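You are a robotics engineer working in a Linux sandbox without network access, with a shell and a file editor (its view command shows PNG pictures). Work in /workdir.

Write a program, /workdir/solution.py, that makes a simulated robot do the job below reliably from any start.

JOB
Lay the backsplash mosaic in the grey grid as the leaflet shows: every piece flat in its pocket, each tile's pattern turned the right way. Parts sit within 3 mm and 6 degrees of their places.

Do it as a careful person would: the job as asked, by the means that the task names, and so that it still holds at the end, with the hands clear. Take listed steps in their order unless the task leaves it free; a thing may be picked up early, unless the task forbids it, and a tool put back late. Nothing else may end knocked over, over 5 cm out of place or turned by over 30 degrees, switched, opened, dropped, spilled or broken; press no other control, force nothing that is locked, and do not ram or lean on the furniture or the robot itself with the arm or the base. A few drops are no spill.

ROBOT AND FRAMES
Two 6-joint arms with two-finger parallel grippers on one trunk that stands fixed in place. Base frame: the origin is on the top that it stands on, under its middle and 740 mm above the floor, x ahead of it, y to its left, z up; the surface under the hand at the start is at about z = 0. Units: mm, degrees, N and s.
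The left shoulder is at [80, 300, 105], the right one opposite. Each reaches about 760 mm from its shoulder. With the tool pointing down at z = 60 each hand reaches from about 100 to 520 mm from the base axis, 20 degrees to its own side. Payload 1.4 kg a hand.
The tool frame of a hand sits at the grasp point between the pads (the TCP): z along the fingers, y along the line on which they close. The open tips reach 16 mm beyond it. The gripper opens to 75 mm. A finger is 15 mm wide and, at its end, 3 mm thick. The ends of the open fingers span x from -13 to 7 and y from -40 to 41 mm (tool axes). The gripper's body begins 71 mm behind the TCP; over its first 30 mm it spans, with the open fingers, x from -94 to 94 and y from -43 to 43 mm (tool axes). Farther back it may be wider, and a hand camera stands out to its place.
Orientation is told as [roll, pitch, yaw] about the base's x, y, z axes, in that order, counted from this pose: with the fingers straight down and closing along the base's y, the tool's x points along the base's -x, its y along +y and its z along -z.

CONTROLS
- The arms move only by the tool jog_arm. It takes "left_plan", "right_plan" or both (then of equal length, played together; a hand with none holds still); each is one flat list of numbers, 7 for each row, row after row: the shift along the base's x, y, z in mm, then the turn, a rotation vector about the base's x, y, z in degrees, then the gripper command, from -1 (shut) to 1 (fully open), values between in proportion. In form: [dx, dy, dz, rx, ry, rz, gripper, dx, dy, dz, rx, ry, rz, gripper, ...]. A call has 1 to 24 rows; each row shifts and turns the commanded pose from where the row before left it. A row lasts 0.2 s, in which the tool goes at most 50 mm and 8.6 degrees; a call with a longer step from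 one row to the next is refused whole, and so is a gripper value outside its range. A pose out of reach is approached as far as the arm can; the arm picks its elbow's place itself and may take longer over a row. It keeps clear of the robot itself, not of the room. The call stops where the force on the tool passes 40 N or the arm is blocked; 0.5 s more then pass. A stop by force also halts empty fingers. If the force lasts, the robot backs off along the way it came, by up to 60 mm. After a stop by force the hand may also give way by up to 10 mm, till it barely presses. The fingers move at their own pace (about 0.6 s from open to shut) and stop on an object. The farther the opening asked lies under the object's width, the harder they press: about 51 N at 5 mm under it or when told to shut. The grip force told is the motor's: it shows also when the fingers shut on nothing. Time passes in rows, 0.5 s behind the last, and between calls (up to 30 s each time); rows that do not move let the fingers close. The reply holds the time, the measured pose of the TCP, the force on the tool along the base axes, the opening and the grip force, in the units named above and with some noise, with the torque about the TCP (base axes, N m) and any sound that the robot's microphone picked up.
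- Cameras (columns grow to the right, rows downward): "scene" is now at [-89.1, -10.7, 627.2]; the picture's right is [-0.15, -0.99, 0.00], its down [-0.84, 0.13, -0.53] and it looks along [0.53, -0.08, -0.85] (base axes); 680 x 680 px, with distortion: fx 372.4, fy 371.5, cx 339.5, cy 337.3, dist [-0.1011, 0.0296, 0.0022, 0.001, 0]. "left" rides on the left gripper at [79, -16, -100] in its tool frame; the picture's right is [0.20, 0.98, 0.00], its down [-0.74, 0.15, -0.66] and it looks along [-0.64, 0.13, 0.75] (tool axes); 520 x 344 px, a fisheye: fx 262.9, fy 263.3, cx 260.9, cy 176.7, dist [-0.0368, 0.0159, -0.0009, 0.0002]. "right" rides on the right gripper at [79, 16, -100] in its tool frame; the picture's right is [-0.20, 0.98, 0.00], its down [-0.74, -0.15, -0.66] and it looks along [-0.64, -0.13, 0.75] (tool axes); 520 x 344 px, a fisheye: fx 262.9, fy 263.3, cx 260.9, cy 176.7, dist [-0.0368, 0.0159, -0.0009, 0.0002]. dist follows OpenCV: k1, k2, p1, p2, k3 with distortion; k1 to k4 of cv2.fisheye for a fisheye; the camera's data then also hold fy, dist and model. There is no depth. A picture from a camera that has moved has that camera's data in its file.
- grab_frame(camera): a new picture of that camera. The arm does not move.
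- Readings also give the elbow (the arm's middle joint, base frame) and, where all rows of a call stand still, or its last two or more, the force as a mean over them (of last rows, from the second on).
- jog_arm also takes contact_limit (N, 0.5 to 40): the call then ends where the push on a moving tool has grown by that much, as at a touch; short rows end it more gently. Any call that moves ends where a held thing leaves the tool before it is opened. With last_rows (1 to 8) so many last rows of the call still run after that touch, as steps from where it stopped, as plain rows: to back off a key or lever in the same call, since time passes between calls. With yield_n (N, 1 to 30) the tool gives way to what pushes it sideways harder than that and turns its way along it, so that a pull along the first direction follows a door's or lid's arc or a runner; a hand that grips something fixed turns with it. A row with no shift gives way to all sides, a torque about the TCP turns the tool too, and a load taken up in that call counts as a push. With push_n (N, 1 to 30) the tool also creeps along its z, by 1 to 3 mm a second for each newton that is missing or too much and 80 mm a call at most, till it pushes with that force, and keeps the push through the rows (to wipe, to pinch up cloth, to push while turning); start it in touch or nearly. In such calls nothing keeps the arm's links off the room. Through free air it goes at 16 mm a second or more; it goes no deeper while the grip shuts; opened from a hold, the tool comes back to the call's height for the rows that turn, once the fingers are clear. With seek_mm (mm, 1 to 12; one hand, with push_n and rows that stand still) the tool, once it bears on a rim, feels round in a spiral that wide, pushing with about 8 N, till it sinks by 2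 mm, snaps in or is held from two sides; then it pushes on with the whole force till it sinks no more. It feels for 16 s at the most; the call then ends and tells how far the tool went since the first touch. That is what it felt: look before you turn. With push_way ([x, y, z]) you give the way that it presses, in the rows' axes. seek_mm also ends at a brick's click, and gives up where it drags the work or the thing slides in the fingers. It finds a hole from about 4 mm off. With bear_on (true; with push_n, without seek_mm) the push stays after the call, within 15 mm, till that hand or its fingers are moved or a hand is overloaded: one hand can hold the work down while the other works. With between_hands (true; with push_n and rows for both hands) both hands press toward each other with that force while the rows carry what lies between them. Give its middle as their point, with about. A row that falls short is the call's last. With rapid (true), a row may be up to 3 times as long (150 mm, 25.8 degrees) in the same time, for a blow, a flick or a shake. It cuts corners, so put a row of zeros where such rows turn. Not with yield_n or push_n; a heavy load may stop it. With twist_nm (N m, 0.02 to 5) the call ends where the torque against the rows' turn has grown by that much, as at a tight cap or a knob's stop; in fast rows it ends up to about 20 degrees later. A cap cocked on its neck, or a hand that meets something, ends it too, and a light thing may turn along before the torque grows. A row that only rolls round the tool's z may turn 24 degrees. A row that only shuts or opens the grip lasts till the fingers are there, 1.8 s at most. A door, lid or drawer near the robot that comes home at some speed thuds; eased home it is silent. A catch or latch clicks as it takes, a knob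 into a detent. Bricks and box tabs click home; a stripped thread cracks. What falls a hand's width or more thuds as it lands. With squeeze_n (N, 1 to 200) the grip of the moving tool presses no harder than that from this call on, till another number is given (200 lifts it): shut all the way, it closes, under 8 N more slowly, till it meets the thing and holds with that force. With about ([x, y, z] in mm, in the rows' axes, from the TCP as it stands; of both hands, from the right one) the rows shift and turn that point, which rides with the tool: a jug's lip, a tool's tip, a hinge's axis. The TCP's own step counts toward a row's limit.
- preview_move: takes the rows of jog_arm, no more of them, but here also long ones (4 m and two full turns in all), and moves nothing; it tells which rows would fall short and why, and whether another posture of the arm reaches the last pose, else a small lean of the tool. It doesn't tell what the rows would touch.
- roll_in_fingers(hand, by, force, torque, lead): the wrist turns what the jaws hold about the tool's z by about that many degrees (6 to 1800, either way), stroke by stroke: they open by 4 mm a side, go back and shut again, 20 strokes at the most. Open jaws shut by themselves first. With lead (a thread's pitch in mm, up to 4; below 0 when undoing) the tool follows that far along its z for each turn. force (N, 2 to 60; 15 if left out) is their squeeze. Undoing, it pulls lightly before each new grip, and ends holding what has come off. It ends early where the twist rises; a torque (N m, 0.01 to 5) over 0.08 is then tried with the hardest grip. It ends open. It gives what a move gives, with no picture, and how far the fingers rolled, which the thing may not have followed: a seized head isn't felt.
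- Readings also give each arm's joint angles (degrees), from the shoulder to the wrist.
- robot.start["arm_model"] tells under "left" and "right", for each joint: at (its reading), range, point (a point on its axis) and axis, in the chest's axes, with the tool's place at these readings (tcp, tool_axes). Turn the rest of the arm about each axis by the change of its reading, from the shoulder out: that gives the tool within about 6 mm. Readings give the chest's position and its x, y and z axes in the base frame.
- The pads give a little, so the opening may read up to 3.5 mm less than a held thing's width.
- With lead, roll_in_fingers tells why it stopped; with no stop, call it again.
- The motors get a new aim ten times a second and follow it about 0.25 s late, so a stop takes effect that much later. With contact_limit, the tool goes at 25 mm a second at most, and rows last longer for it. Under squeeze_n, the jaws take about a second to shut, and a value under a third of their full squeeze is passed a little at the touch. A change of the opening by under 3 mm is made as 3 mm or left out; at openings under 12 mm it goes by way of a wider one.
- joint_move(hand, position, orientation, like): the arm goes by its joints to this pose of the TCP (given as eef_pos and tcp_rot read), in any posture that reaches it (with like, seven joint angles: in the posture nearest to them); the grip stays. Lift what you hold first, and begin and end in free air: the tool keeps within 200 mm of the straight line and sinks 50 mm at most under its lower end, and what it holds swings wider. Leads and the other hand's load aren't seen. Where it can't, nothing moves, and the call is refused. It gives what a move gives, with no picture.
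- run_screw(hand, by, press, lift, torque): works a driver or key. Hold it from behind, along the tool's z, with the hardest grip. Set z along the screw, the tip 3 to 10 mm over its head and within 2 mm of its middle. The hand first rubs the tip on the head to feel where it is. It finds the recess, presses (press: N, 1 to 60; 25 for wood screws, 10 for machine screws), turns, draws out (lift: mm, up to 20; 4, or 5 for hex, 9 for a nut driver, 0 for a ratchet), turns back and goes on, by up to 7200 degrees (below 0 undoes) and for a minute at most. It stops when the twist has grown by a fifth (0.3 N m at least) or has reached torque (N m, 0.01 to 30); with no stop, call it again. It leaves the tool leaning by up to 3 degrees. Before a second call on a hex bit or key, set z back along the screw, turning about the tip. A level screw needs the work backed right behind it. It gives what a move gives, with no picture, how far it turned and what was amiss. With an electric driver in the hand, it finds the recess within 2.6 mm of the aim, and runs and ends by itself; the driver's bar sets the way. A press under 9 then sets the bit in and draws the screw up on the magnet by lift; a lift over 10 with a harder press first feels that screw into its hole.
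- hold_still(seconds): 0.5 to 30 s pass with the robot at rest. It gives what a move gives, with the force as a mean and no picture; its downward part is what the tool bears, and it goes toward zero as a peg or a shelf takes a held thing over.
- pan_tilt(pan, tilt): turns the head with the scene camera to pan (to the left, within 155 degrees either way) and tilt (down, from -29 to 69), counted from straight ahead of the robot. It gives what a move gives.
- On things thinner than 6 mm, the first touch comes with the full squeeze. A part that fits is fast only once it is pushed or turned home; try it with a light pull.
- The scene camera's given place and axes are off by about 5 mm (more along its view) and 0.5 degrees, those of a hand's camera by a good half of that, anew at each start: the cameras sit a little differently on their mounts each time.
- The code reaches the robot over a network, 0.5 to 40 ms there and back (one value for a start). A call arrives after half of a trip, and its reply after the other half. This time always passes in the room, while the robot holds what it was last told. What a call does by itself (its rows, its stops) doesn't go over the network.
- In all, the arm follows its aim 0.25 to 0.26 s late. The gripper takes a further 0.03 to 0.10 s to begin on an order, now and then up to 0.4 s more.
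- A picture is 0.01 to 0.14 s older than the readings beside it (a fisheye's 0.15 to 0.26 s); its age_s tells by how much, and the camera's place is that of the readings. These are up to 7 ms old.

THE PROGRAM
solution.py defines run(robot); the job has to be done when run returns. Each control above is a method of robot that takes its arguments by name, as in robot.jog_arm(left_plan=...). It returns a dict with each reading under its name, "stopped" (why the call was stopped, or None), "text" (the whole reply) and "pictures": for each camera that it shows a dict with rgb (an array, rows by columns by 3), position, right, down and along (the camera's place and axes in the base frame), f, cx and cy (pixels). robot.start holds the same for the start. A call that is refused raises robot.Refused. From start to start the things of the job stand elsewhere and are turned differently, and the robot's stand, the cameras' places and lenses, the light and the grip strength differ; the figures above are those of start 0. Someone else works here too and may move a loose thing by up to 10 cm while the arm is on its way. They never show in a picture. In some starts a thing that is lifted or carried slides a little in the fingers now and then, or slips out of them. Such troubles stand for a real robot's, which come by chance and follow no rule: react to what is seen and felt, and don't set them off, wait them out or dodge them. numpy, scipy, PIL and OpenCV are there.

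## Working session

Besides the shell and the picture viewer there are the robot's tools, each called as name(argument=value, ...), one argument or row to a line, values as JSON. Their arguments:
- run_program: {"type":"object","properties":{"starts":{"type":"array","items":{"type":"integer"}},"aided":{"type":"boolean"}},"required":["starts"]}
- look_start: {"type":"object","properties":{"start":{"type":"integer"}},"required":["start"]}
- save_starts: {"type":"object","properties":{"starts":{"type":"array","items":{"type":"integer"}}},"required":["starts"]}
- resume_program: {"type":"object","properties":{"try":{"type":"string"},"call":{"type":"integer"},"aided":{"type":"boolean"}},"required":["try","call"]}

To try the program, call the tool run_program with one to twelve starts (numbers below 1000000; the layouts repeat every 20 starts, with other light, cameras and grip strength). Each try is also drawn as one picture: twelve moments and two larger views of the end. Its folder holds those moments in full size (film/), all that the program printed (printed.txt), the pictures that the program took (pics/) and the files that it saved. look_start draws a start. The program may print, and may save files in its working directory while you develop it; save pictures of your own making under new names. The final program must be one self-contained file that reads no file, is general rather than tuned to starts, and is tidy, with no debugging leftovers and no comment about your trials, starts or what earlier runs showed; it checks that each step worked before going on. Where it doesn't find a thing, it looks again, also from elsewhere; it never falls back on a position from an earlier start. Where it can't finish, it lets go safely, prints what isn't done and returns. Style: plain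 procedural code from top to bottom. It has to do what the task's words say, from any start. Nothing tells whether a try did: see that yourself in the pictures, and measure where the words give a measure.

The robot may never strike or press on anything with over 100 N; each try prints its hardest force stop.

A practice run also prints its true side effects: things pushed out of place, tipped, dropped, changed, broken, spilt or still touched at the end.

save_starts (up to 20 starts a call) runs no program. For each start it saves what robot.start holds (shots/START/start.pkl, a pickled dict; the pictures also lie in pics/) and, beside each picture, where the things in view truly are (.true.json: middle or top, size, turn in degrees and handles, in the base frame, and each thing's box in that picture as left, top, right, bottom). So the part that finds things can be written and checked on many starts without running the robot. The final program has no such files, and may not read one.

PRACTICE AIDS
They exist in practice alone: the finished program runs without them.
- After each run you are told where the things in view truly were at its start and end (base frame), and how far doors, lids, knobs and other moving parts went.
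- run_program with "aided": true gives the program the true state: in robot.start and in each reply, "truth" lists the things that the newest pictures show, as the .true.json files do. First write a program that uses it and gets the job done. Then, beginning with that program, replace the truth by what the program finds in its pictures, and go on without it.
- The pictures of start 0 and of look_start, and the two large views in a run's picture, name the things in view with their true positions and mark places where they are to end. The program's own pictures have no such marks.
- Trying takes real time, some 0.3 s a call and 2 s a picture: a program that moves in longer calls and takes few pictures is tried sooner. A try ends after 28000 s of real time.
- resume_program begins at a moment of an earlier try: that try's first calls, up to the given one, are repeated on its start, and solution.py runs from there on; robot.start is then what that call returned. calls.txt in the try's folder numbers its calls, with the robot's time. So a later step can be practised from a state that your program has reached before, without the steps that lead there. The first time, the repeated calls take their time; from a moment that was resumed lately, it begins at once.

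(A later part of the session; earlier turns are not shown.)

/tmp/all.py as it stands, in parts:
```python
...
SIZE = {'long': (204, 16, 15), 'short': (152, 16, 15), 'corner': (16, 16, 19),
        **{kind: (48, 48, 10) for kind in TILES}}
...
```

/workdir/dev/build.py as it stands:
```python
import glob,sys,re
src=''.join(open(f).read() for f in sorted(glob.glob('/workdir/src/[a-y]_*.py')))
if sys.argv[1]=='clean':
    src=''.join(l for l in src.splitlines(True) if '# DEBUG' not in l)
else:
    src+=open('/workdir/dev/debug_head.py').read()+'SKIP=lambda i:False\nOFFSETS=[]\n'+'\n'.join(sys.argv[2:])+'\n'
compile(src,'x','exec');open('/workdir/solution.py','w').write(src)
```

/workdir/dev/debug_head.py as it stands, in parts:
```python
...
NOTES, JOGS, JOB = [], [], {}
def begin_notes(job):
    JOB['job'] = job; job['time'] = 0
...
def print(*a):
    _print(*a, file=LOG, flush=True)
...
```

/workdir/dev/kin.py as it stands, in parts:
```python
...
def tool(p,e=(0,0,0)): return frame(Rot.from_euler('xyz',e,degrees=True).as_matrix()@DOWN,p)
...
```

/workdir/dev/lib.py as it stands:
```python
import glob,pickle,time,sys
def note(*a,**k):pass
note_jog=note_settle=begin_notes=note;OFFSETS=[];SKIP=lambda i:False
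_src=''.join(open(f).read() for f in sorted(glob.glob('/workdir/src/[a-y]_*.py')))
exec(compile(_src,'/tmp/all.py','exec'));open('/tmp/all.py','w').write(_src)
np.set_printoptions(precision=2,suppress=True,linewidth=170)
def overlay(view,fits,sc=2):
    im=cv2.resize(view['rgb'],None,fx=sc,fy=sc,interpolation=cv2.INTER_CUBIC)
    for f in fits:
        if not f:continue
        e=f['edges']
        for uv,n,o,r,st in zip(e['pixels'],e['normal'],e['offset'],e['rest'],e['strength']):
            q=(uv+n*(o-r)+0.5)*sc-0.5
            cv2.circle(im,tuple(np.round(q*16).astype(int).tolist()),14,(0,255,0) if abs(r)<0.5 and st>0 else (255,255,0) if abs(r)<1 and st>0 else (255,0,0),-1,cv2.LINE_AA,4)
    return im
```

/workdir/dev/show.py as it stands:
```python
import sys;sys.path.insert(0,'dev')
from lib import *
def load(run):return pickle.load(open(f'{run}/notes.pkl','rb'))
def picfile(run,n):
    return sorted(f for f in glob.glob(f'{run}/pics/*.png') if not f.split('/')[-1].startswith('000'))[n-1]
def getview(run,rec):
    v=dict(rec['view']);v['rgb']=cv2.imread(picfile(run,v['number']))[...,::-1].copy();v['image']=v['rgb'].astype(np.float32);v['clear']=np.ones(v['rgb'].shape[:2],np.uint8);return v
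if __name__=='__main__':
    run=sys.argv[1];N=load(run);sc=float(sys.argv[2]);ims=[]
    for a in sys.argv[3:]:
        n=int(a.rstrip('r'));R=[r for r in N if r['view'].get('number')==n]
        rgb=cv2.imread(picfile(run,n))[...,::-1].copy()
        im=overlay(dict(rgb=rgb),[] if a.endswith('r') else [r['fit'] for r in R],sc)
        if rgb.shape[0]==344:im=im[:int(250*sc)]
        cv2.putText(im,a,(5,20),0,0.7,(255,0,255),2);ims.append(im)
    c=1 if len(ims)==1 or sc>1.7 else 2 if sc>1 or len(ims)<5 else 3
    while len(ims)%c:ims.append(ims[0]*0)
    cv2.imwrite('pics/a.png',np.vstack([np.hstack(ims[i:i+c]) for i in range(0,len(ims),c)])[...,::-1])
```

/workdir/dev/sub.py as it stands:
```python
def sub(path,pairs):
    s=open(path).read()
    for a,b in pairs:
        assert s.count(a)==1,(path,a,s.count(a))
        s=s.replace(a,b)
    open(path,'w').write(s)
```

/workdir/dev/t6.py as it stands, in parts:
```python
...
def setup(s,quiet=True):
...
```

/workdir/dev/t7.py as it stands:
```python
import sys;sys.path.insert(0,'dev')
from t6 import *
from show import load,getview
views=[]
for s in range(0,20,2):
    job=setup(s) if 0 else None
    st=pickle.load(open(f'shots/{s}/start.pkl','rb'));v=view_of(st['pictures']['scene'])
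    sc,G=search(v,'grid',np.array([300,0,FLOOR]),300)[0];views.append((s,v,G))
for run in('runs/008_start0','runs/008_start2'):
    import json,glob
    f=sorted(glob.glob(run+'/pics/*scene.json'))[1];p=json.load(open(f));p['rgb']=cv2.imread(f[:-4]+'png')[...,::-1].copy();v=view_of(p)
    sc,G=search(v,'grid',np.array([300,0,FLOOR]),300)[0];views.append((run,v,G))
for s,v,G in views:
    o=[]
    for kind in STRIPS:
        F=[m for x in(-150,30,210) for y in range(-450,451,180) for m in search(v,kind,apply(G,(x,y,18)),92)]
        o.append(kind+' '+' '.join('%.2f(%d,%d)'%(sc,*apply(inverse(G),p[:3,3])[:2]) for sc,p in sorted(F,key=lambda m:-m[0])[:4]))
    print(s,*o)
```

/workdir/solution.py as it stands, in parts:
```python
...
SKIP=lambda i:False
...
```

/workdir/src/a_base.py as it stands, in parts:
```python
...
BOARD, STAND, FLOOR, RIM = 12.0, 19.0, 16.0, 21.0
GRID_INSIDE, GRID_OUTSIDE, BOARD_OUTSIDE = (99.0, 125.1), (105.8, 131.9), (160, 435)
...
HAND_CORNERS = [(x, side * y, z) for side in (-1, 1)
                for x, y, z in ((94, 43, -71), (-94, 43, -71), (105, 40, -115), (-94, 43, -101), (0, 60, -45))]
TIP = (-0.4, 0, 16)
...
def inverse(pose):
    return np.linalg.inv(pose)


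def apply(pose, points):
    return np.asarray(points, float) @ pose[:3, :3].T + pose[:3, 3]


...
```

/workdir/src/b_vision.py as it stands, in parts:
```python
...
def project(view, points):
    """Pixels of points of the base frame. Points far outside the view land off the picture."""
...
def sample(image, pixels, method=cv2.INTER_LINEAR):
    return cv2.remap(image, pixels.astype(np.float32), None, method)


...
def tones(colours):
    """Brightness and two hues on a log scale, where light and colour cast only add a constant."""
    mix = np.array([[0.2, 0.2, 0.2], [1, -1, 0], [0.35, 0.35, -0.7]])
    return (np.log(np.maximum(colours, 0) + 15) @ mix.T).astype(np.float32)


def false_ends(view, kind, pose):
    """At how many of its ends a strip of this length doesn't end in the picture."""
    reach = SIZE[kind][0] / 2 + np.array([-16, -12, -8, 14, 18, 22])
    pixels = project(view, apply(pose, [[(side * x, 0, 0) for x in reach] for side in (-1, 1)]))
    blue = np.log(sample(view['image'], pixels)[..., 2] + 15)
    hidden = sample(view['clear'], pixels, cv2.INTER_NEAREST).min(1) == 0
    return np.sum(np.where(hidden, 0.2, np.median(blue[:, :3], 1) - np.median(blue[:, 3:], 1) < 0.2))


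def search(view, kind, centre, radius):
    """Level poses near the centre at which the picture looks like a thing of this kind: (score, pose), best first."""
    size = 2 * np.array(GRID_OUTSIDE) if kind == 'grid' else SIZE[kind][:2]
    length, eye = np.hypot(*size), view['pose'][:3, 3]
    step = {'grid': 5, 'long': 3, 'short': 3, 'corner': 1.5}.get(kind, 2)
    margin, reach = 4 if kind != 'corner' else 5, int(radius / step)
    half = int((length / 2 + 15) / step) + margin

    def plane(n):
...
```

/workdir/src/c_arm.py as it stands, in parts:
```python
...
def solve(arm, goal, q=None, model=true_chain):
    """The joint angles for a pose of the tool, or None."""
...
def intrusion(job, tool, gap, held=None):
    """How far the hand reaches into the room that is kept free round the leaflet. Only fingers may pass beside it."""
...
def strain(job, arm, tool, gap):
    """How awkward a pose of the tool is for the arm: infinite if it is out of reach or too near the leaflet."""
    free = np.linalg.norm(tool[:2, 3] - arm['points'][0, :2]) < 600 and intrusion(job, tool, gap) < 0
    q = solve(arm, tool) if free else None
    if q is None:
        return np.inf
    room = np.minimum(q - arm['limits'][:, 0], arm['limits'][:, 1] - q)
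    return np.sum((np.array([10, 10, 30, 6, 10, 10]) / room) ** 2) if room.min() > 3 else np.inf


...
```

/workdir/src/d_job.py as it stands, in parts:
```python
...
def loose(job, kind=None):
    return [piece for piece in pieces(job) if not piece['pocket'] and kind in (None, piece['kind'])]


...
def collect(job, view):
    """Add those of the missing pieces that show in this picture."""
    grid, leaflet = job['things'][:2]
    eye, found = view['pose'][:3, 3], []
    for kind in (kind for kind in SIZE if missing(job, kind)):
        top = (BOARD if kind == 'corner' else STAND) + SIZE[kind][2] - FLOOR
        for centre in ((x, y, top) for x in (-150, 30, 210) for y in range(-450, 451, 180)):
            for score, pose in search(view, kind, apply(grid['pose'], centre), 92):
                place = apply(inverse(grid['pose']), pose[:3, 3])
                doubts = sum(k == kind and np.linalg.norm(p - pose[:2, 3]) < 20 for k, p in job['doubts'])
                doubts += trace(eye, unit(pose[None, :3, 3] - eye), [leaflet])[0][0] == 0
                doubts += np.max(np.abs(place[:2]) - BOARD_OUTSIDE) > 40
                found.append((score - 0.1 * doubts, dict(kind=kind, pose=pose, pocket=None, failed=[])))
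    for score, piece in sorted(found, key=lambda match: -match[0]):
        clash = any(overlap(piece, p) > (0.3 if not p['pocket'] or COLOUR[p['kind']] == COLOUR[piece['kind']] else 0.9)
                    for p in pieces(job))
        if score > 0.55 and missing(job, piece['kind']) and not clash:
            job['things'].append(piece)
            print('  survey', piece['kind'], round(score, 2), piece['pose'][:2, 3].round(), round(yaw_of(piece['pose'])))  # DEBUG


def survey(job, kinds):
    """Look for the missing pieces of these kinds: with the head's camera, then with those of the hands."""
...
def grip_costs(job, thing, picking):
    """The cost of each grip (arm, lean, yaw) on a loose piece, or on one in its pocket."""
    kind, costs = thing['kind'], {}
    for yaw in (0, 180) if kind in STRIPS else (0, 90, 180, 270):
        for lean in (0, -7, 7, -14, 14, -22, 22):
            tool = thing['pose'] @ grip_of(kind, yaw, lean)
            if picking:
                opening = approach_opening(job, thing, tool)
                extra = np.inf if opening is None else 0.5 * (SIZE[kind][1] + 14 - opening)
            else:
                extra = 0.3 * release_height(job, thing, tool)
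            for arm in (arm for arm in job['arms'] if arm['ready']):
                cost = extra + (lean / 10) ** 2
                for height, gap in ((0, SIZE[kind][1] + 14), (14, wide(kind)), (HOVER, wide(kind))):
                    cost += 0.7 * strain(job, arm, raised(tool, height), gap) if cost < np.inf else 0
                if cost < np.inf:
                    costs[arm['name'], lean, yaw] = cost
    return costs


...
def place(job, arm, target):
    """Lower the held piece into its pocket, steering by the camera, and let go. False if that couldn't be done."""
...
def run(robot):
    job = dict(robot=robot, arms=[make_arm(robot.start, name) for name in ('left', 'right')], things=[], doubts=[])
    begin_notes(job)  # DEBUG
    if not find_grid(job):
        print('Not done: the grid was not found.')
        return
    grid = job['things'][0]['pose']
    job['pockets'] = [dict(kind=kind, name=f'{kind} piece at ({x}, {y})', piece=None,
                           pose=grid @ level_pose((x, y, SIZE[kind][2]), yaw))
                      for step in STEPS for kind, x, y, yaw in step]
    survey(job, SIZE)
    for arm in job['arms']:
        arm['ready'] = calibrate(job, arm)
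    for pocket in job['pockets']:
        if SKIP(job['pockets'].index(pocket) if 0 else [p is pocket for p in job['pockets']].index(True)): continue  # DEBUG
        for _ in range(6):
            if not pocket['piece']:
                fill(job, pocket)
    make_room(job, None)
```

View /workdir/pics/a.png

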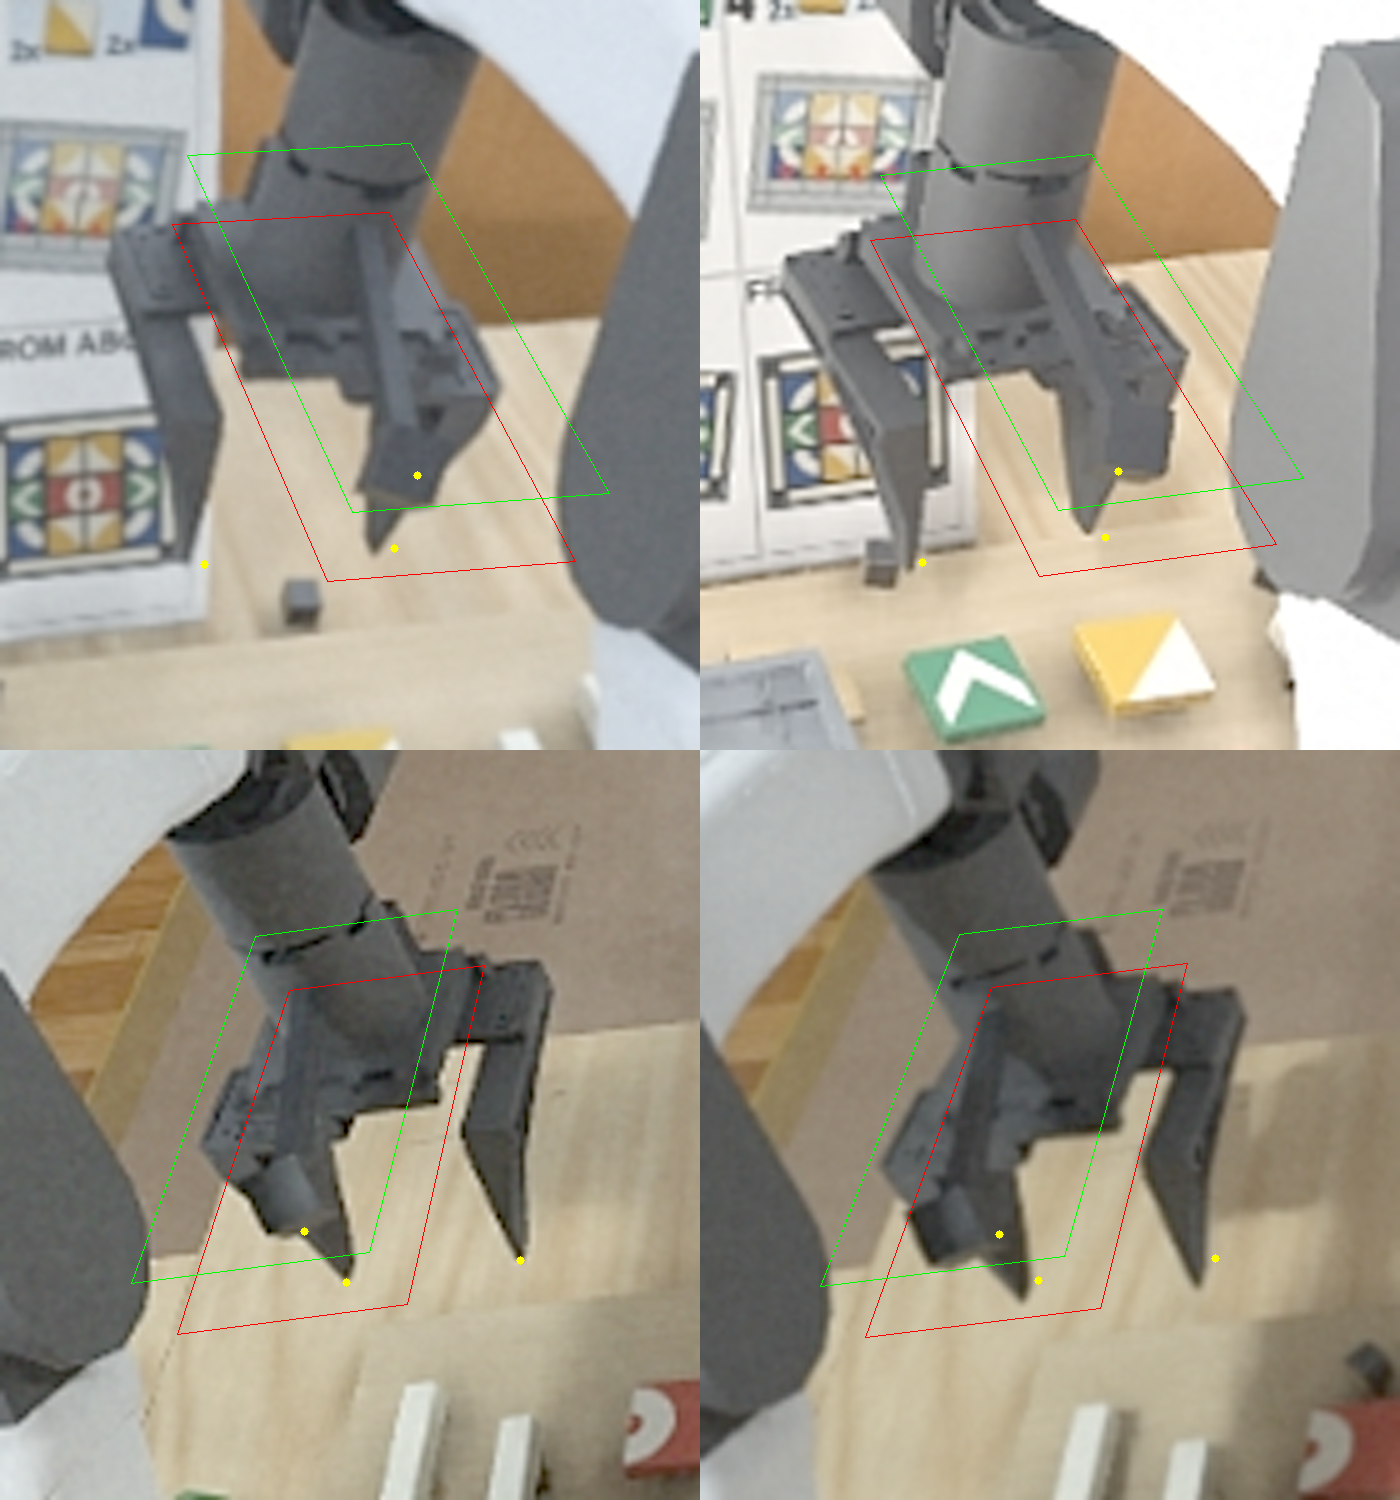

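View /workdir/pics/z1.png

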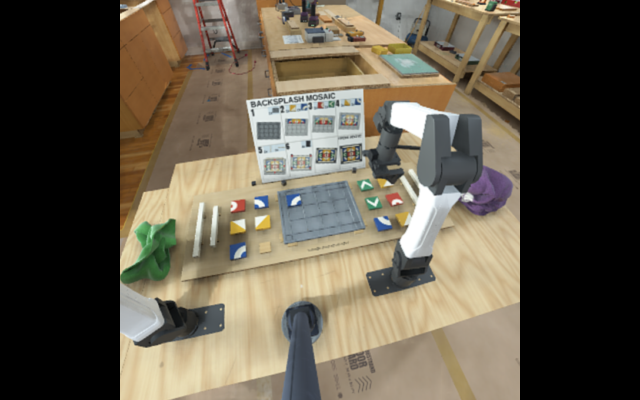

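```bash
cd /workdir && python3 - <<'E'
import sys;sys.path.insert(0,'dev')
from sub import sub
sub('src/a_base.py',[("(-94, 43, -101), (0, 60, -45))]","(0, 60, -45), (-20, 72, -70))]")])
sub('src/c_arm.py',[
("""    free = np.linalg.norm(tool[:2, 3] - arm['points'][0, :2]) < 600 and intrusion(job, tool, gap) < 0
    q = solve(arm, tool) if free else None
    if q is None:
        return np.inf
    room = np.minimum(q - arm['limits'][:, 0], arm['limits'][:, 1] - q)
    return np.sum((np.array([10, 10, 30, 6, 10, 10]) / room) ** 2) if room.min() > 3 else np.inf
""","""    if np.linalg.norm(tool[:2, 3] - arm['points'][0, :2]) > 620 or apply(tool, HAND_CORNERS)[:, 2].min() < 40:
        return np.inf
    crowding = max(0, intrusion(job, tool, gap))
    q = solve(arm, tool) if crowding < 12 else None
    if q is None:
        return np.inf
    room = np.minimum(q - arm['limits'][:, 0], arm['limits'][:, 1] - q)
    return np.sum((np.array([10, 10, 30, 6, 10, 10]) / room) ** 2) + 3 * crowding if room.min() > 3 else np.inf
"""),
])
sub('src/d_job.py',[("(0, -7, 7, -14, 14, -22, 22)","(0, -7, 7, -14, 14, -22, 22, -30, 30)"),
("""                found.append((score - 0.1 * doubts""","""                if kind == 'corner' and np.max(np.abs(place[:2]) - BOARD_OUTSIDE) > 2:
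                    pose[:3, 3] += (pose[:3, 3] - eye) * BOARD / (eye[2] - pose[2, 3])
                found.append((score - 0.1 * doubts""")])
E
sed -i "s/\/pics\/\*scene.json'))\[1\]/\/pics\/*scene.json'))[2]/" dev/t7.py; python3 dev/t7.py & cat > dev/t10.py <<'E'
import sys;sys.path.insert(0,'dev')
from t6 import *
import lib
for s in range(20):
    old=dict(lib.SIZE);job=None
    m=lib.missing;lib.missing=lambda job,k:m(job,k) if k=='corner' else 0
    job=setup(s);lib.missing=m;G=job['things'][0]['pose'];o=[]
    D=[grip_costs(job,p,False) for p in job['pockets'][16:]]
    for c in loose(job,'corner'):
        P=grip_costs(job,c,True)
        o.append('(%d,%d,%d):'%tuple(apply(inverse(G),c['pose'][:3,3]))+','.join('%d'%min([a+b for k,a in P.items() for k2,b in d.items() if k[:2]==k2[:2]],default=-1) for d in D))
    print(s,*o)
E
python3 dev/t10.py > /tmp/o10.txt; wait; cat /tmp/o10.txt
```

```text
0 long 0.53(0,387) 0.47(165,69) 0.41(21,339) 0.40(-60,387) short 0.75(0,339) 0.52(24,387) 0.46(165,93) 0.46(231,66)
2 long 0.71(0,402) 0.42(21,351) 0.37(-162,231) 0.36(-60,402) short 0.78(0,351) 0.45(-27,399) 0.44(27,402) 0.42(96,-309)
4 long 0.77(0,396) 0.40(-18,348) 0.39(18,348) 0.37(-60,396) short 0.80(0,348) 0.51(-27,396) 0.48(228,90) 0.47(27,396)
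6 long 0.73(0,396) 0.45(18,348) 0.40(-165,-312) 0.36(216,-240) short 0.81(-3,348) 0.48(-24,396) 0.45(27,399) 0.38(285,129)
8 long 0.51(-87,399) 0.51(-12,-318) 0.42(0,390) 0.40(156,72) short 0.71(-3,342) 0.49(-117,402) 0.44(249,243) 0.44(-21,390)
10 long 0.74(6,393) 0.41(24,342) 0.36(-60,393) 0.36(-138,423) short 0.78(3,342) 0.51(288,-348) 0.50(-18,393) 0.46(225,72)
12 long 0.72(3,390) 0.41(27,342) 0.36(-156,237) 0.35(-60,390) short 0.78(3,342) 0.50(-18,390) 0.46(222,72) 0.46(-33,-120)
14 long 0.41(156,60) 0.41(0,387) 0.36(246,162) 0.35(-9,-366) short 0.66(-3,336) 0.48(222,57) 0.46(-60,399) 0.45(216,-249)
16 long 0.44(-6,396) 0.44(12,345) 0.42(159,15) 0.39(159,0) short 0.80(-9,345) 0.43(12,396) 0.42(159,36) 0.38(225,108)
18 long 0.64(18,342) 0.42(159,78) 0.39(-66,345) 0.38(-60,345) short 0.77(-3,342) 0.50(255,243) 0.42(159,99) 0.37(228,177)
runs/008_start0 long 0.72(-3,387) 0.46(165,69) 0.45(3,-387) 0.40(168,-129) short 0.76(0,336) 0.72(3,-339) 0.46(-27,384) 0.46(24,387)
runs/008_start2 long 0.75(-3,-387) 0.72(-3,399) 0.42(24,351) 0.42(-24,-339) short 0.79(-3,-339) 0.77(0,351) 0.49(-27,-387) 0.49(30,402)
0 (136,-122,15):6,1,1,1 (178,-288,3):11,10,10,11 (117,291,15):1,41,1,9 (131,191,15):2,61,1,9
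1 (115,342,15):5,-1,1,-1 (143,164,15):5,4,4,4 (140,-228,15):1,1,1,2 (172,-290,3):25,25,25,26
2 (142,102,15):12,11,11,12 (178,218,3):11,-1,11,20 (204,448,3):19,-1,19,20 (184,-295,3):19,19,19,19
3 (121,221,15):3,19,1,19 (130,190,15):3,12,2,13 (142,-119,15):2,1,1,2 (180,-260,3):10,10,10,12
4 (147,248,15):6,20,2,22 (138,-336,15):2,1,1,2 (142,76,15):2,2,2,2 (145,-165,15):2,1,1,2
5 (134,-254,15):5,1,1,2 (132,152,15):7,11,6,12 (143,308,15):6,-1,2,20 (147,-120,15):5,2,2,2
6 (154,-258,15):3,1,1,2 (121,-215,15):2,1,1,1 (133,271,15):3,-1,1,19 (133,191,15):3,12,2,14
7 (100,-324,15):2,1,1,1 (138,-232,15):2,1,1,1 (159,315,15):2,-1,2,19 (147,141,15):5,7,4,7
8 (121,-317,15):5,1,1,1 (110,-236,15):5,1,1,1 (132,191,15):6,20,4,20 (142,316,15):5,-1,2,20
9 (118,-177,15):6,1,1,1 (136,-347,15):6,1,1,2 (139,84,15):5,7,3,8 (115,209,15):2,20,1,11
10 (99,-339,15):5,1,1,1 (118,-239,15):5,1,1,1 (137,132,15):11,12,11,13 (194,211,3):25,-1,25,27
11 (153,-266,15):2,2,2,3 (148,385,15):5,-1,1,-1 (132,-190,15):1,1,1,2 (131,190,15):6,6,3,8
12 (110,-155,15):6,1,1,1 (121,-281,15):6,1,1,1 (144,264,15):5,-1,2,19 (140,177,15):6,20,5,19
13 (132,-269,15):5,1,1,1 (135,132,15):2,11,2,7 (146,-93,15):6,1,1,2 (112,269,15):1,-1,1,7
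14 (131,-268,15):2,1,1,2 (139,-235,15):2,1,1,1 (137,148,15):3,10,2,11 (140,337,15):2,-1,1,15
15 (119,-345,15):6,2,2,2 (137,230,15):6,-1,3,21 (142,-227,15):6,2,2,2 (150,130,15):11,16,11,17
16 (114,-344,15):6,2,2,2 (140,269,15):6,-1,2,22 (132,192,15):7,21,5,21 (147,-147,15):6,2,2,3
17 (136,-217,15):5,1,1,2 (132,270,15):5,-1,2,20 (127,130,15):7,9,7,9 (177,-293,3):11,10,10,11
18 (118,175,15):6,20,5,21 (130,-250,15):5,2,2,2 (140,-146,15):5,2,2,2 (178,356,3):11,-1,10,22
19 (111,340,15):5,-1,1,-1 (128,-292,15):2,1,1,2 (143,-155,15):2,1,1,2 (112,193,15):6,6,2,7
```

```bash
cd /workdir && python3 - <<'E'
import sys;sys.path.insert(0,'dev')
from sub import sub
s=open('src/b_vision.py').read()
a=s.index('def false_ends');b=s.index('def search(')
s=s[:a]+'''def false_ends(view, kind, pose):
    """At how many ends a strip has the other length: there, a long one is still white, and a short one has ended."""
    along = np.r_[0, 15, 30, SIZE['long'][0] / 2 - np.array([12, 9, 6])]
    pixels = project(view, apply(pose, [[(side * x, 0, 0) for x in along] for side in (-1, 1)]))
    hue = tones(sample(view['image'], pixels))[..., 2]
    clear = sample(view['clear'], pixels, cv2.INTER_NEAREST) > 0
    white = np.median(hue[:, 3:], 1) < np.median(hue[:, :3]) + 0.08
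    return np.sum(np.where(clear[:, 3:].all(1), white != (kind == 'long'), 0.2))


'''+s[b:]
open('src/b_vision.py','w').write(s)
E
python3 dev/t7.py
```

```text
0 long 0.78(0,387) 0.72(165,69) 0.70(165,36) 0.70(165,0) short 0.75(0,339) 0.52(24,387) 0.46(165,93) 0.39(168,-153)
2 long 0.71(0,402) 0.66(-162,69) 0.66(-162,48) 0.65(-162,3) short 0.78(0,351) 0.45(-27,399) 0.44(27,402) 0.39(-60,402)
4 long 0.77(0,396) 0.64(162,-48) 0.62(162,63) 0.61(162,30) short 0.80(0,348) 0.51(-27,396) 0.47(27,396) 0.42(-60,396)
6 long 0.73(0,396) 0.68(-162,63) 0.68(-162,0) 0.67(-162,-9) short 0.81(-3,348) 0.48(-24,396) 0.45(27,399) 0.37(159,105)
8 long 0.69(-159,72) 0.67(0,390) 0.66(-159,144) 0.66(-159,-12) short 0.71(-3,342) 0.44(-21,390) 0.39(156,99) 0.36(222,177)
10 long 0.74(6,393) 0.65(-159,57) 0.63(-159,0) 0.63(159,0) short 0.78(3,342) 0.50(-18,393) 0.40(-60,393) 0.36(228,177)
12 long 0.72(3,390) 0.66(-159,42) 0.64(-159,-6) 0.63(-159,-42) short 0.78(3,342) 0.50(-18,390) 0.45(27,390) 0.36(-60,390)
14 long 0.68(-156,72) 0.67(156,24) 0.67(-156,138) 0.67(156,-3) short 0.66(-3,336) 0.42(24,387) 0.40(156,84) 0.31(156,-180)
16 long 0.69(-6,396) 0.67(159,15) 0.64(159,0) 0.63(-165,144) short 0.80(-9,345) 0.45(-30,396) 0.43(12,396) 0.42(159,36)
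18 long 0.69(0,390) 0.67(159,78) 0.67(-159,72) 0.67(-159,42) short 0.77(-3,342) 0.45(-24,390) 0.42(159,99) 0.37(228,177)
runs/008_start0 long 0.72(-3,387) 0.71(165,69) 0.70(3,-387) 0.68(165,0) short 0.76(0,336) 0.72(3,-339) 0.46(-27,384) 0.46(24,387)
runs/008_start2 long 0.75(-3,-387) 0.72(-3,399) 0.66(-162,48) 0.66(-162,69) short 0.79(-3,-339) 0.77(0,351) 0.49(-27,-387) 0.49(30,402)
```

```bash
cd /workdir && python3 - <<'E'
s=open('src/b_vision.py').read()
a=s.index('def false_ends');b=s.index('def search(')
s=s[:a]+'''def strip_faults(view, kind, pose):
    """In how many ways this isn't such a strip: it is whiter than either side, and goes on as far as its kind does."""
    along = np.r_[8:70:12, SIZE['long'][0] / 2 - np.array([12, 9, 6])]
    rows = [[(side * x, y, 0) for x in along] for y in (0, -24, 24) for side in (-1, 1)]
    pixels = project(view, apply(pose, rows))
    middle, left, right = tones(sample(view['image'], pixels))[..., 2].reshape(3, 2, -1)
    clear = sample(view['clear'], pixels, cv2.INTER_NEAREST).reshape(3, 2, -1) > 0
    goes_on = np.median(middle[:, -3:], 1) < np.median(middle[:, :-3]) + 0.08
    whiter = (np.minimum(left, right) > middle + 0.04)[clear.all(0)]
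    return np.where(clear[0, :, -3:].all(1), goes_on != (kind == 'long'), 0.2).sum() + (whiter.sum() < 0.4 * len(whiter))


'''+s[b:].replace('false_ends','strip_faults')
open('src/b_vision.py','w').write(s)
E
python3 dev/t7.py
```

```text
0 long 0.78(0,387) 0.65(-60,387) 0.47(165,69) 0.45(165,36) short 0.75(0,339) 0.52(24,387) 0.27(-24,387) 0.25(-60,342)
2 long 0.71(0,402) 0.42(21,351) 0.41(-162,69) 0.41(-162,48) short 0.78(0,351) 0.45(-27,399) 0.44(27,402) 0.39(-60,402)
4 long 0.77(0,396) 0.40(120,399) 0.40(-18,348) 0.39(18,348) short 0.80(0,348) 0.51(-27,396) 0.47(27,396) 0.42(-60,396)
6 long 0.73(0,396) 0.45(18,348) 0.43(-162,63) 0.43(-162,0) short 0.81(-3,348) 0.48(-24,396) 0.45(27,399) 0.34(-60,396)
8 long 0.67(0,390) 0.51(-87,399) 0.44(-159,72) 0.41(-159,144) short 0.71(-3,342) 0.44(-21,390) 0.35(-60,393) 0.14(156,99)
10 long 0.74(6,393) 0.41(24,342) 0.40(-159,57) 0.39(120,393) short 0.78(3,342) 0.50(-18,393) 0.40(-60,393) 0.14(-60,345)
12 long 0.72(3,390) 0.41(27,342) 0.41(-159,42) 0.39(120,390) short 0.78(3,342) 0.50(-18,390) 0.45(27,390) 0.36(-60,390)
14 long 0.66(0,387) 0.43(-156,72) 0.42(156,24) 0.42(-156,138) short 0.66(-3,336) 0.42(24,387) 0.24(-60,387) 0.15(156,84)
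16 long 0.69(-6,396) 0.44(12,345) 0.42(159,15) 0.39(159,0) short 0.80(-9,345) 0.45(-30,396) 0.43(12,396) 0.38(-60,396)
18 long 0.69(0,390) 0.42(159,78) 0.42(-159,72) 0.42(-159,42) short 0.77(-3,342) 0.45(-24,390) 0.37(-60,390) 0.17(159,99)
runs/008_start0 long 0.72(-3,387) 0.70(3,-387) 0.56(-60,-387) 0.46(165,69) short 0.76(0,336) 0.72(3,-339) 0.46(-27,384) 0.46(24,387)
runs/008_start2 long 0.75(-3,-387) 0.72(-3,399) 0.51(-60,-387) 0.43(120,405) short 0.79(-3,-339) 0.77(0,351) 0.49(-27,-387) 0.49(30,402)
```

```bash
cd /workdir && python3 - <<'E'
import sys;sys.path.insert(0,'dev')
from sub import sub
sub('src/d_job.py',[("    survey(job, SIZE)\n","    survey(job, SIZE)\n    setup_test(job)  # DEBUG\n"),
("SKIP(job['pockets'].index(pocket) if 0 else [p is pocket for p in job['pockets']].index(True))","SKIP([p is pocket for p in job['pockets']].index(True))")])
E
sed -i 's/^def begin_notes/def setup_test(job):\n    pass\ndef begin_notes/' dev/debug_head.py
python3 dev/build.py debug "
def setup_test(job):
    if job['things'][0]['pose'][1,3] < -145:
        OFFSETS.extend([(2.2,0,0),(0,2.2,0),(2.2,2.2,0),(-2.2,0,0),(0,-2.2,0),(-2.2,-2.2,0),(1,0,0),(0,1.2,0),(2.2,-2.2,0),(0,0,0),(-1.2,0,0),(3,0,0)])
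"
```

```text
(no output)
```

run_program(
  starts=[20,21,22,23,24,30],
)

```text
start 20: the program ran to its end; ended at 2319 s after 1386 calls; force stops 3, the hardest at 46 N; side effects: none; picture: runs/009_start20/film.png
truly, at the start (base frame, mm): blue tile middle [180.0, 125.0, 24.0], turned -93.0 degrees; yellow tile middle [180.0, -335.0, 24.0], turned -178.0 degrees; yellow tile middle [265.0, 205.0, 24.0], turned -89.0 degrees; blue tile middle [180.0, -255.0, 24.0], turned -92.0 degrees; green tile middle [350.0, -255.0, 24.0], turned -87.0 degrees; red tile middle [265.0, -335.0, 24.0], turned 93.0 degrees; red tile middle [350.0, 205.0, 24.0], turned -2.0 degrees; green tile middle [265.0, -255.0, 24.0], turned 89.0 degrees; blue tile middle [180.0, 205.0, 24.0], turned -177.0 degrees; yellow tile middle [265.0, 125.0, 24.0], turned -1.0 degrees; yellow tile middle [350.0, -335.0, 24.0], turned 179.0 degrees; blue tile middle [350.0, 125.0, 24.0], turned 88.0 degrees; long border strip middle [285.0, 330.0, 27.0], turned 0.0 degrees; short border strip middle [285.0, 280.0, 27.0], turned 0.0 degrees; long border strip middle [285.0, -460.0, 27.0], turned 0.0 degrees; short border strip middle [285.0, -410.0, 27.0], turned 0.0 degrees
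truly, at the end (base frame, mm): blue tile middle [351.0, -153.0, 21.0], turned 88.0 degrees; yellow tile middle [249.0, -99.0, 21.0], turned -1.0 degrees; yellow tile middle [251.0, -46.0, 21.0], turned -92.0 degrees; blue tile middle [248.0, -150.0, 21.0], turned -2.0 degrees; green tile middle [299.0, -152.0, 21.0], turned 178.0 degrees; red tile middle [301.0, -100.0, 21.0], turned -2.0 degrees; red tile middle [302.0, -48.0, 21.0], turned 178.0 degrees; green tile middle [304.0, 4.0, 21.0], turned -2.0 degrees; blue tile middle [252.0, 6.0, 21.0], turned -92.0 degrees; yellow tile middle [353.0, -101.0, 21.0], turned 88.0 degrees; yellow tile middle [354.0, -49.0, 21.0], turned 178.0 degrees; blue tile middle [356.0, 3.0, 21.0], turned 178.0 degrees; long border strip middle [390.0, -76.0, 24.0], turned -92.0 degrees; short border strip middle [305.0, 39.0, 24.0], turned -2.0 degrees; long border strip middle [214.0, -71.0, 24.0], turned 88.0 degrees; short border strip middle [291.0, -419.0, 27.0], turned -2.0 degrees
real 3472 cpu 108 empty [12, 13, 14, 16, 17, 18, 19]

start 21: the program ran to its end; ended at 2507 s after 1515 calls; force stops 0; side effects: none; picture: runs/009_start21/film.png
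truly, at the start (base frame, mm): blue tile middle [180.0, 25.0, 24.0], turned -93.0 degrees; yellow tile middle [180.0, -435.0, 24.0], turned -178.0 degrees; yellow tile middle [265.0, 105.0, 24.0], turned -89.0 degrees; blue tile middle [180.0, -355.0, 24.0], turned -92.0 degrees; green tile middle [350.0, -355.0, 24.0], turned -87.0 degrees; red tile middle [265.0, -435.0, 24.0], turned 93.0 degrees; red tile middle [350.0, 105.0, 24.0], turned -2.0 degrees; green tile middle [265.0, -355.0, 24.0], turned 89.0 degrees; blue tile middle [180.0, 105.0, 24.0], turned -177.0 degrees; yellow tile middle [265.0, 25.0, 24.0], turned -1.0 degrees; yellow tile middle [350.0, -435.0, 24.0], turned 179.0 degrees; blue tile middle [350.0, 25.0, 24.0], turned 88.0 degrees; long border strip middle [285.0, 230.0, 27.0], turned 0.0 degrees; short border strip middle [285.0, 180.0, 27.0], turned 0.0 degrees; long border strip middle [285.0, -560.0, 27.0], turned 0.0 degrees; short border strip middle [285.0, -510.0, 27.0], turned 0.0 degrees
truly, at the end (base frame, mm): blue tile middle [337.0, -87.0, 21.0], turned 180.0 degrees; yellow tile middle [233.0, -191.0, 21.0], turned 0.0 degrees; yellow tile middle [336.0, -139.0, 21.0], turned -180.0 degrees; blue tile middle [233.0, -244.0, 21.0], turned 0.0 degrees; green tile middle [285.0, -87.0, 21.0], turned 0.0 degrees; red tile middle [285.0, -139.0, 21.0], turned -180.0 degrees; red tile middle [285.0, -191.0, 21.0], turned 0.0 degrees; green tile middle [285.0, -243.0, 21.0], turned 180.0 degrees; blue tile middle [233.0, -87.0, 21.0], turned -90.0 degrees; yellow tile middle [337.0, -191.0, 21.0], turned 90.0 degrees; yellow tile middle [232.0, -139.0, 21.0], turned -90.0 degrees; blue tile middle [337.0, -243.0, 21.0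], turned 90.0 degrees; long border strip middle [197.0, -165.0, 24.0], turned -90.0 degrees; short border strip middle [285.0, -51.0, 24.0], turned 0.0 degrees; long border strip middle [386.0, -144.0, 28.0], turned 97.0 degrees; short border strip middle [285.0, -510.0, 27.0], turned 0.0 degrees
real 3365 cpu 226 empty [9, 13, 15, 16, 17, 18, 19]

start 22: the program ran to its end; ended at 2115 s after 1268 calls; force stops 0; side effects: none; picture: runs/009_start22/film.png
truly, at the start (base frame, mm): blue tile middle [230.0, 75.0, 24.0], turned -93.0 degrees; yellow tile middle [230.0, -385.0, 24.0], turned -178.0 degrees; yellow tile middle [315.0, 155.0, 24.0], turned -89.0 degrees; blue tile middle [230.0, -305.0, 24.0], turned -92.0 degrees; green tile middle [400.0, -305.0, 24.0], turned -87.0 degrees; red tile middle [315.0, -385.0, 24.0], turned 93.0 degrees; red tile middle [400.0, 155.0, 24.0], turned -2.0 degrees; green tile middle [315.0, -305.0, 24.0], turned 89.0 degrees; blue tile middle [230.0, 155.0, 24.0], turned -177.0 degrees; yellow tile middle [315.0, 75.0, 24.0], turned -1.0 degrees; yellow tile middle [400.0, -385.0, 24.0], turned 179.0 degrees; blue tile middle [400.0, 75.0, 24.0], turned 88.0 degrees; long border strip middle [335.0, 280.0, 27.0], turned 0.0 degrees; short border strip middle [335.0, 230.0, 27.0], turned 0.0 degrees; long border strip middle [335.0, -510.0, 27.0], turned 0.0 degrees; short border strip middle [335.0, -460.0, 27.0], turned 0.0 degrees
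truly, at the end (base frame, mm): blue tile middle [283.0, -36.0, 21.0], turned -90.0 degrees; yellow tile middle [283.0, -141.0, 21.0], turned 0.0 degrees; yellow tile middle [283.0, -89.0, 21.0], turned -90.0 degrees; blue tile middle [387.0, -193.0, 21.0], turned 90.0 degrees; green tile middle [335.0, -193.0, 21.0], turned 180.0 degrees; red tile middle [334.0, -141.0, 21.0], turned 0.0 degrees; red tile middle [335.0, -89.0, 21.0], turned -180.0 degrees; green tile middle [335.0, -37.0, 21.0], turned 0.0 degrees; blue tile middle [283.0, -192.0, 21.0], turned 0.0 degrees; yellow tile middle [387.0, -141.0, 21.0], turned 90.0 degrees; yellow tile middle [387.0, -89.0, 21.0], turned 180.0 degrees; blue tile middle [387.0, -37.0, 21.0], turned 180.0 degrees; long border strip middle [247.0, -115.0, 24.0], turned -91.0 degrees; short border strip middle [336.0, -1.0, 24.0], turned 0.0 degrees; long border strip middle [327.0, -515.0, 27.0], turned 4.0 degrees; short border strip middle [334.0, -229.0, 24.0], turned 0.0 degrees
real 2750 cpu 114 empty [10, 11, 13, 14, 16, 19]

start 23: the program ran to its end; ended at 2086 s after 1292 calls; force stops 0; side effects: none; picture: runs/009_start23/film.png
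truly, at the start (base frame, mm): blue tile middle [180.0, 75.0, 24.0], turned -93.0 degrees; yellow tile middle [180.0, -385.0, 24.0], turned -178.0 degrees; yellow tile middle [265.0, 155.0, 24.0], turned -89.0 degrees; blue tile middle [180.0, -305.0, 24.0], turned -92.0 degrees; green tile middle [350.0, -305.0, 24.0], turned -87.0 degrees; red tile middle [265.0, -385.0, 24.0], turned 93.0 degrees; red tile middle [350.0, 155.0, 24.0], turned -2.0 degrees; green tile middle [265.0, -305.0, 24.0], turned 89.0 degrees; blue tile middle [180.0, 155.0, 24.0], turned -177.0 degrees; yellow tile middle [265.0, 75.0, 24.0], turned -1.0 degrees; yellow tile middle [350.0, -385.0, 24.0], turned 179.0 degrees; blue tile middle [350.0, 75.0, 24.0], turned 88.0 degrees; long border strip middle [285.0, 280.0, 27.0], turned 0.0 degrees; short border strip middle [285.0, 230.0, 27.0], turned 0.0 degrees; long border strip middle [285.0, -510.0, 27.0], turned 0.0 degrees; short border strip middle [285.0, -460.0, 27.0], turned 0.0 degrees
truly, at the end (base frame, mm): blue tile middle [338.0, -193.0, 21.0], turned 90.0 degrees; yellow tile middle [233.0, -142.0, 21.0], turned 0.0 degrees; yellow tile middle [234.0, -90.0, 21.0], turned -90.0 degrees; blue tile middle [233.0, -194.0, 21.0], turned 0.0 degrees; green tile middle [286.0, -37.0, 21.0], turned 0.0 degrees; red tile middle [285.0, -141.0, 21.0], turned 0.0 degrees; red tile middle [286.0, -90.0, 21.0], turned -180.0 degrees; green tile middle [286.0, -194.0, 21.0], turned 180.0 degrees; blue tile middle [234.0, -37.0, 21.0], turned -90.0 degrees; yellow tile middle [337.0, -142.0, 21.0], turned 90.0 degrees; yellow tile middle [338.0, -90.0, 21.0], turned 180.0 degrees; blue tile middle [338.0, -38.0, 21.0], turned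 -180.0 degrees; long border strip middle [198.0, -116.0, 24.0], turned -90.0 degrees; short border strip middle [287.0, -1.0, 24.0], turned 0.0 degrees; long border strip middle [374.0, -116.0, 24.0], turned 90.0 degrees; short border strip middle [285.0, -230.0, 24.0], turned 0.0 degrees
real 3175 cpu 194 empty [11, 14, 18, 19]

start 24: the program ran to its end; ended at 2263 s after 1377 calls; force stops 2, the hardest at 46 N; side effects: none; picture: runs/009_start24/film.png
truly, at the start (base frame, mm): blue tile middle [180.0, 25.0, 24.0], turned -93.0 degrees; yellow tile middle [180.0, -435.0, 24.0], turned -178.0 degrees; yellow tile middle [265.0, 105.0, 24.0], turned -89.0 degrees; blue tile middle [180.0, -355.0, 24.0], turned -92.0 degrees; green tile middle [350.0, -355.0, 24.0], turned -87.0 degrees; red tile middle [265.0, -435.0, 24.0], turned 93.0 degrees; red tile middle [350.0, 105.0, 24.0], turned -2.0 degrees; green tile middle [265.0, -355.0, 24.0], turned 89.0 degrees; blue tile middle [180.0, 105.0, 24.0], turned -177.0 degrees; yellow tile middle [265.0, 25.0, 24.0], turned -1.0 degrees; yellow tile middle [350.0, -435.0, 24.0], turned 179.0 degrees; blue tile middle [350.0, 25.0, 24.0], turned 88.0 degrees; long border strip middle [285.0, 230.0, 27.0], turned 0.0 degrees; short border strip middle [285.0, 180.0, 27.0], turned 0.0 degrees; long border strip middle [285.0, -560.0, 27.0], turned 0.0 degrees; short border strip middle [285.0, -510.0, 27.0], turned 0.0 degrees
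truly, at the end (base frame, mm): blue tile middle [351.0, -132.0, 21.0], turned -180.0 degrees; yellow tile middle [246.0, -234.0, 21.0], turned -1.0 degrees; yellow tile middle [350.0, -184.0, 21.0], turned 179.0 degrees; blue tile middle [245.0, -286.0, 21.0], turned -1.0 degrees; green tile middle [299.0, -131.0, 21.0], turned 0.0 degrees; red tile middle [298.0, -183.0, 21.0], turned 179.0 degrees; red tile middle [300.0, -235.0, 23.0], turned 1.0 degrees; green tile middle [297.0, -287.0, 21.0], turned 179.0 degrees; blue tile middle [246.0, -131.0, 21.0], turned -90.0 degrees; yellow tile middle [349.0, -236.0, 21.0], turned 89.0 degrees; yellow tile middle [246.0, -182.0, 21.0], turned -91.0 degrees; blue tile middle [348.0, -288.0, 21.0], turned 89.0 degrees; long border strip middle [210.0, -208.0, 24.0], turned -90.0 degrees; short border strip middle [295.0, -95.0, 26.0], turned -1.0 degrees; long border strip middle [386.0, -210.0, 24.0], turned 89.0 degrees; short border strip middle [293.0, -553.0, 27.0], turned -1.0 degrees
real 3072 cpu 214 empty [6, 12, 13, 16, 18, 19]

start 30: the program ran to its end; ended at 2710 s after 1494 calls; force stops 2, the hardest at 44 N; side effects: none; picture: runs/009_start30/film.png
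truly, at the start (base frame, mm): blue tile middle [230.0, 75.0, 24.0], turned -93.0 degrees; yellow tile middle [230.0, -385.0, 24.0], turned -178.0 degrees; yellow tile middle [315.0, 155.0, 24.0], turned -89.0 degrees; blue tile middle [230.0, -305.0, 24.0], turned -92.0 degrees; green tile middle [400.0, -305.0, 24.0], turned -87.0 degrees; red tile middle [315.0, -385.0, 24.0], turned 93.0 degrees; red tile middle [400.0, 155.0, 24.0], turned -2.0 degrees; green tile middle [315.0, -305.0, 24.0], turned 89.0 degrees; blue tile middle [230.0, 155.0, 24.0], turned -177.0 degrees; yellow tile middle [315.0, 75.0, 24.0], turned -1.0 degrees; yellow tile middle [400.0, -385.0, 24.0], turned 179.0 degrees; blue tile middle [400.0, 75.0, 24.0], turned 88.0 degrees; long border strip middle [335.0, 280.0, 27.0], turned 0.0 degrees; short border strip middle [335.0, 230.0, 27.0], turned 0.0 degrees; long border strip middle [335.0, -510.0, 27.0], turned 0.0 degrees; short border strip middle [335.0, -460.0, 27.0], turned 0.0 degrees
truly, at the end (base frame, mm): blue tile middle [372.0, -156.0, 21.0], turned -13.0 degrees; yellow tile middle [496.0, -77.0, 21.0], turned 167.0 degrees; yellow tile middle [395.0, -55.0, 21.0], turned -103.0 degrees; blue tile middle [473.0, -179.0, 21.0], turned 77.0 degrees; green tile middle [423.0, -167.0, 21.0], turned 167.0 degrees; red tile middle [446.0, -66.0, 21.0], turned 167.0 degrees; red tile middle [434.0, -117.0, 21.0], turned -13.0 degrees; green tile middle [457.0, -15.0, 21.0], turned -13.0 degrees; blue tile middle [508.0, -27.0, 21.0], turned 167.0 degrees; yellow tile middle [485.0, -128.0, 21.0], turned 77.0 degrees; yellow tile middle [384.0, -106.0, 21.0], turned -13.0 degrees; blue tile middle [407.0, -4.0, 21.0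], turned -103.0 degrees; long border strip middle [297.0, -41.0, 21.0], turned -129.0 degrees; short border strip middle [465.0, 20.0, 24.0], turned -13.0 degrees; long border strip middle [522.0, -133.0, 26.0], turned 78.0 degrees; short border strip middle [409.0, -203.0, 26.0], turned -11.0 degrees
real 3888 cpu 400 empty [10, 12, 13, 14, 16, 17, 18, 19]
```

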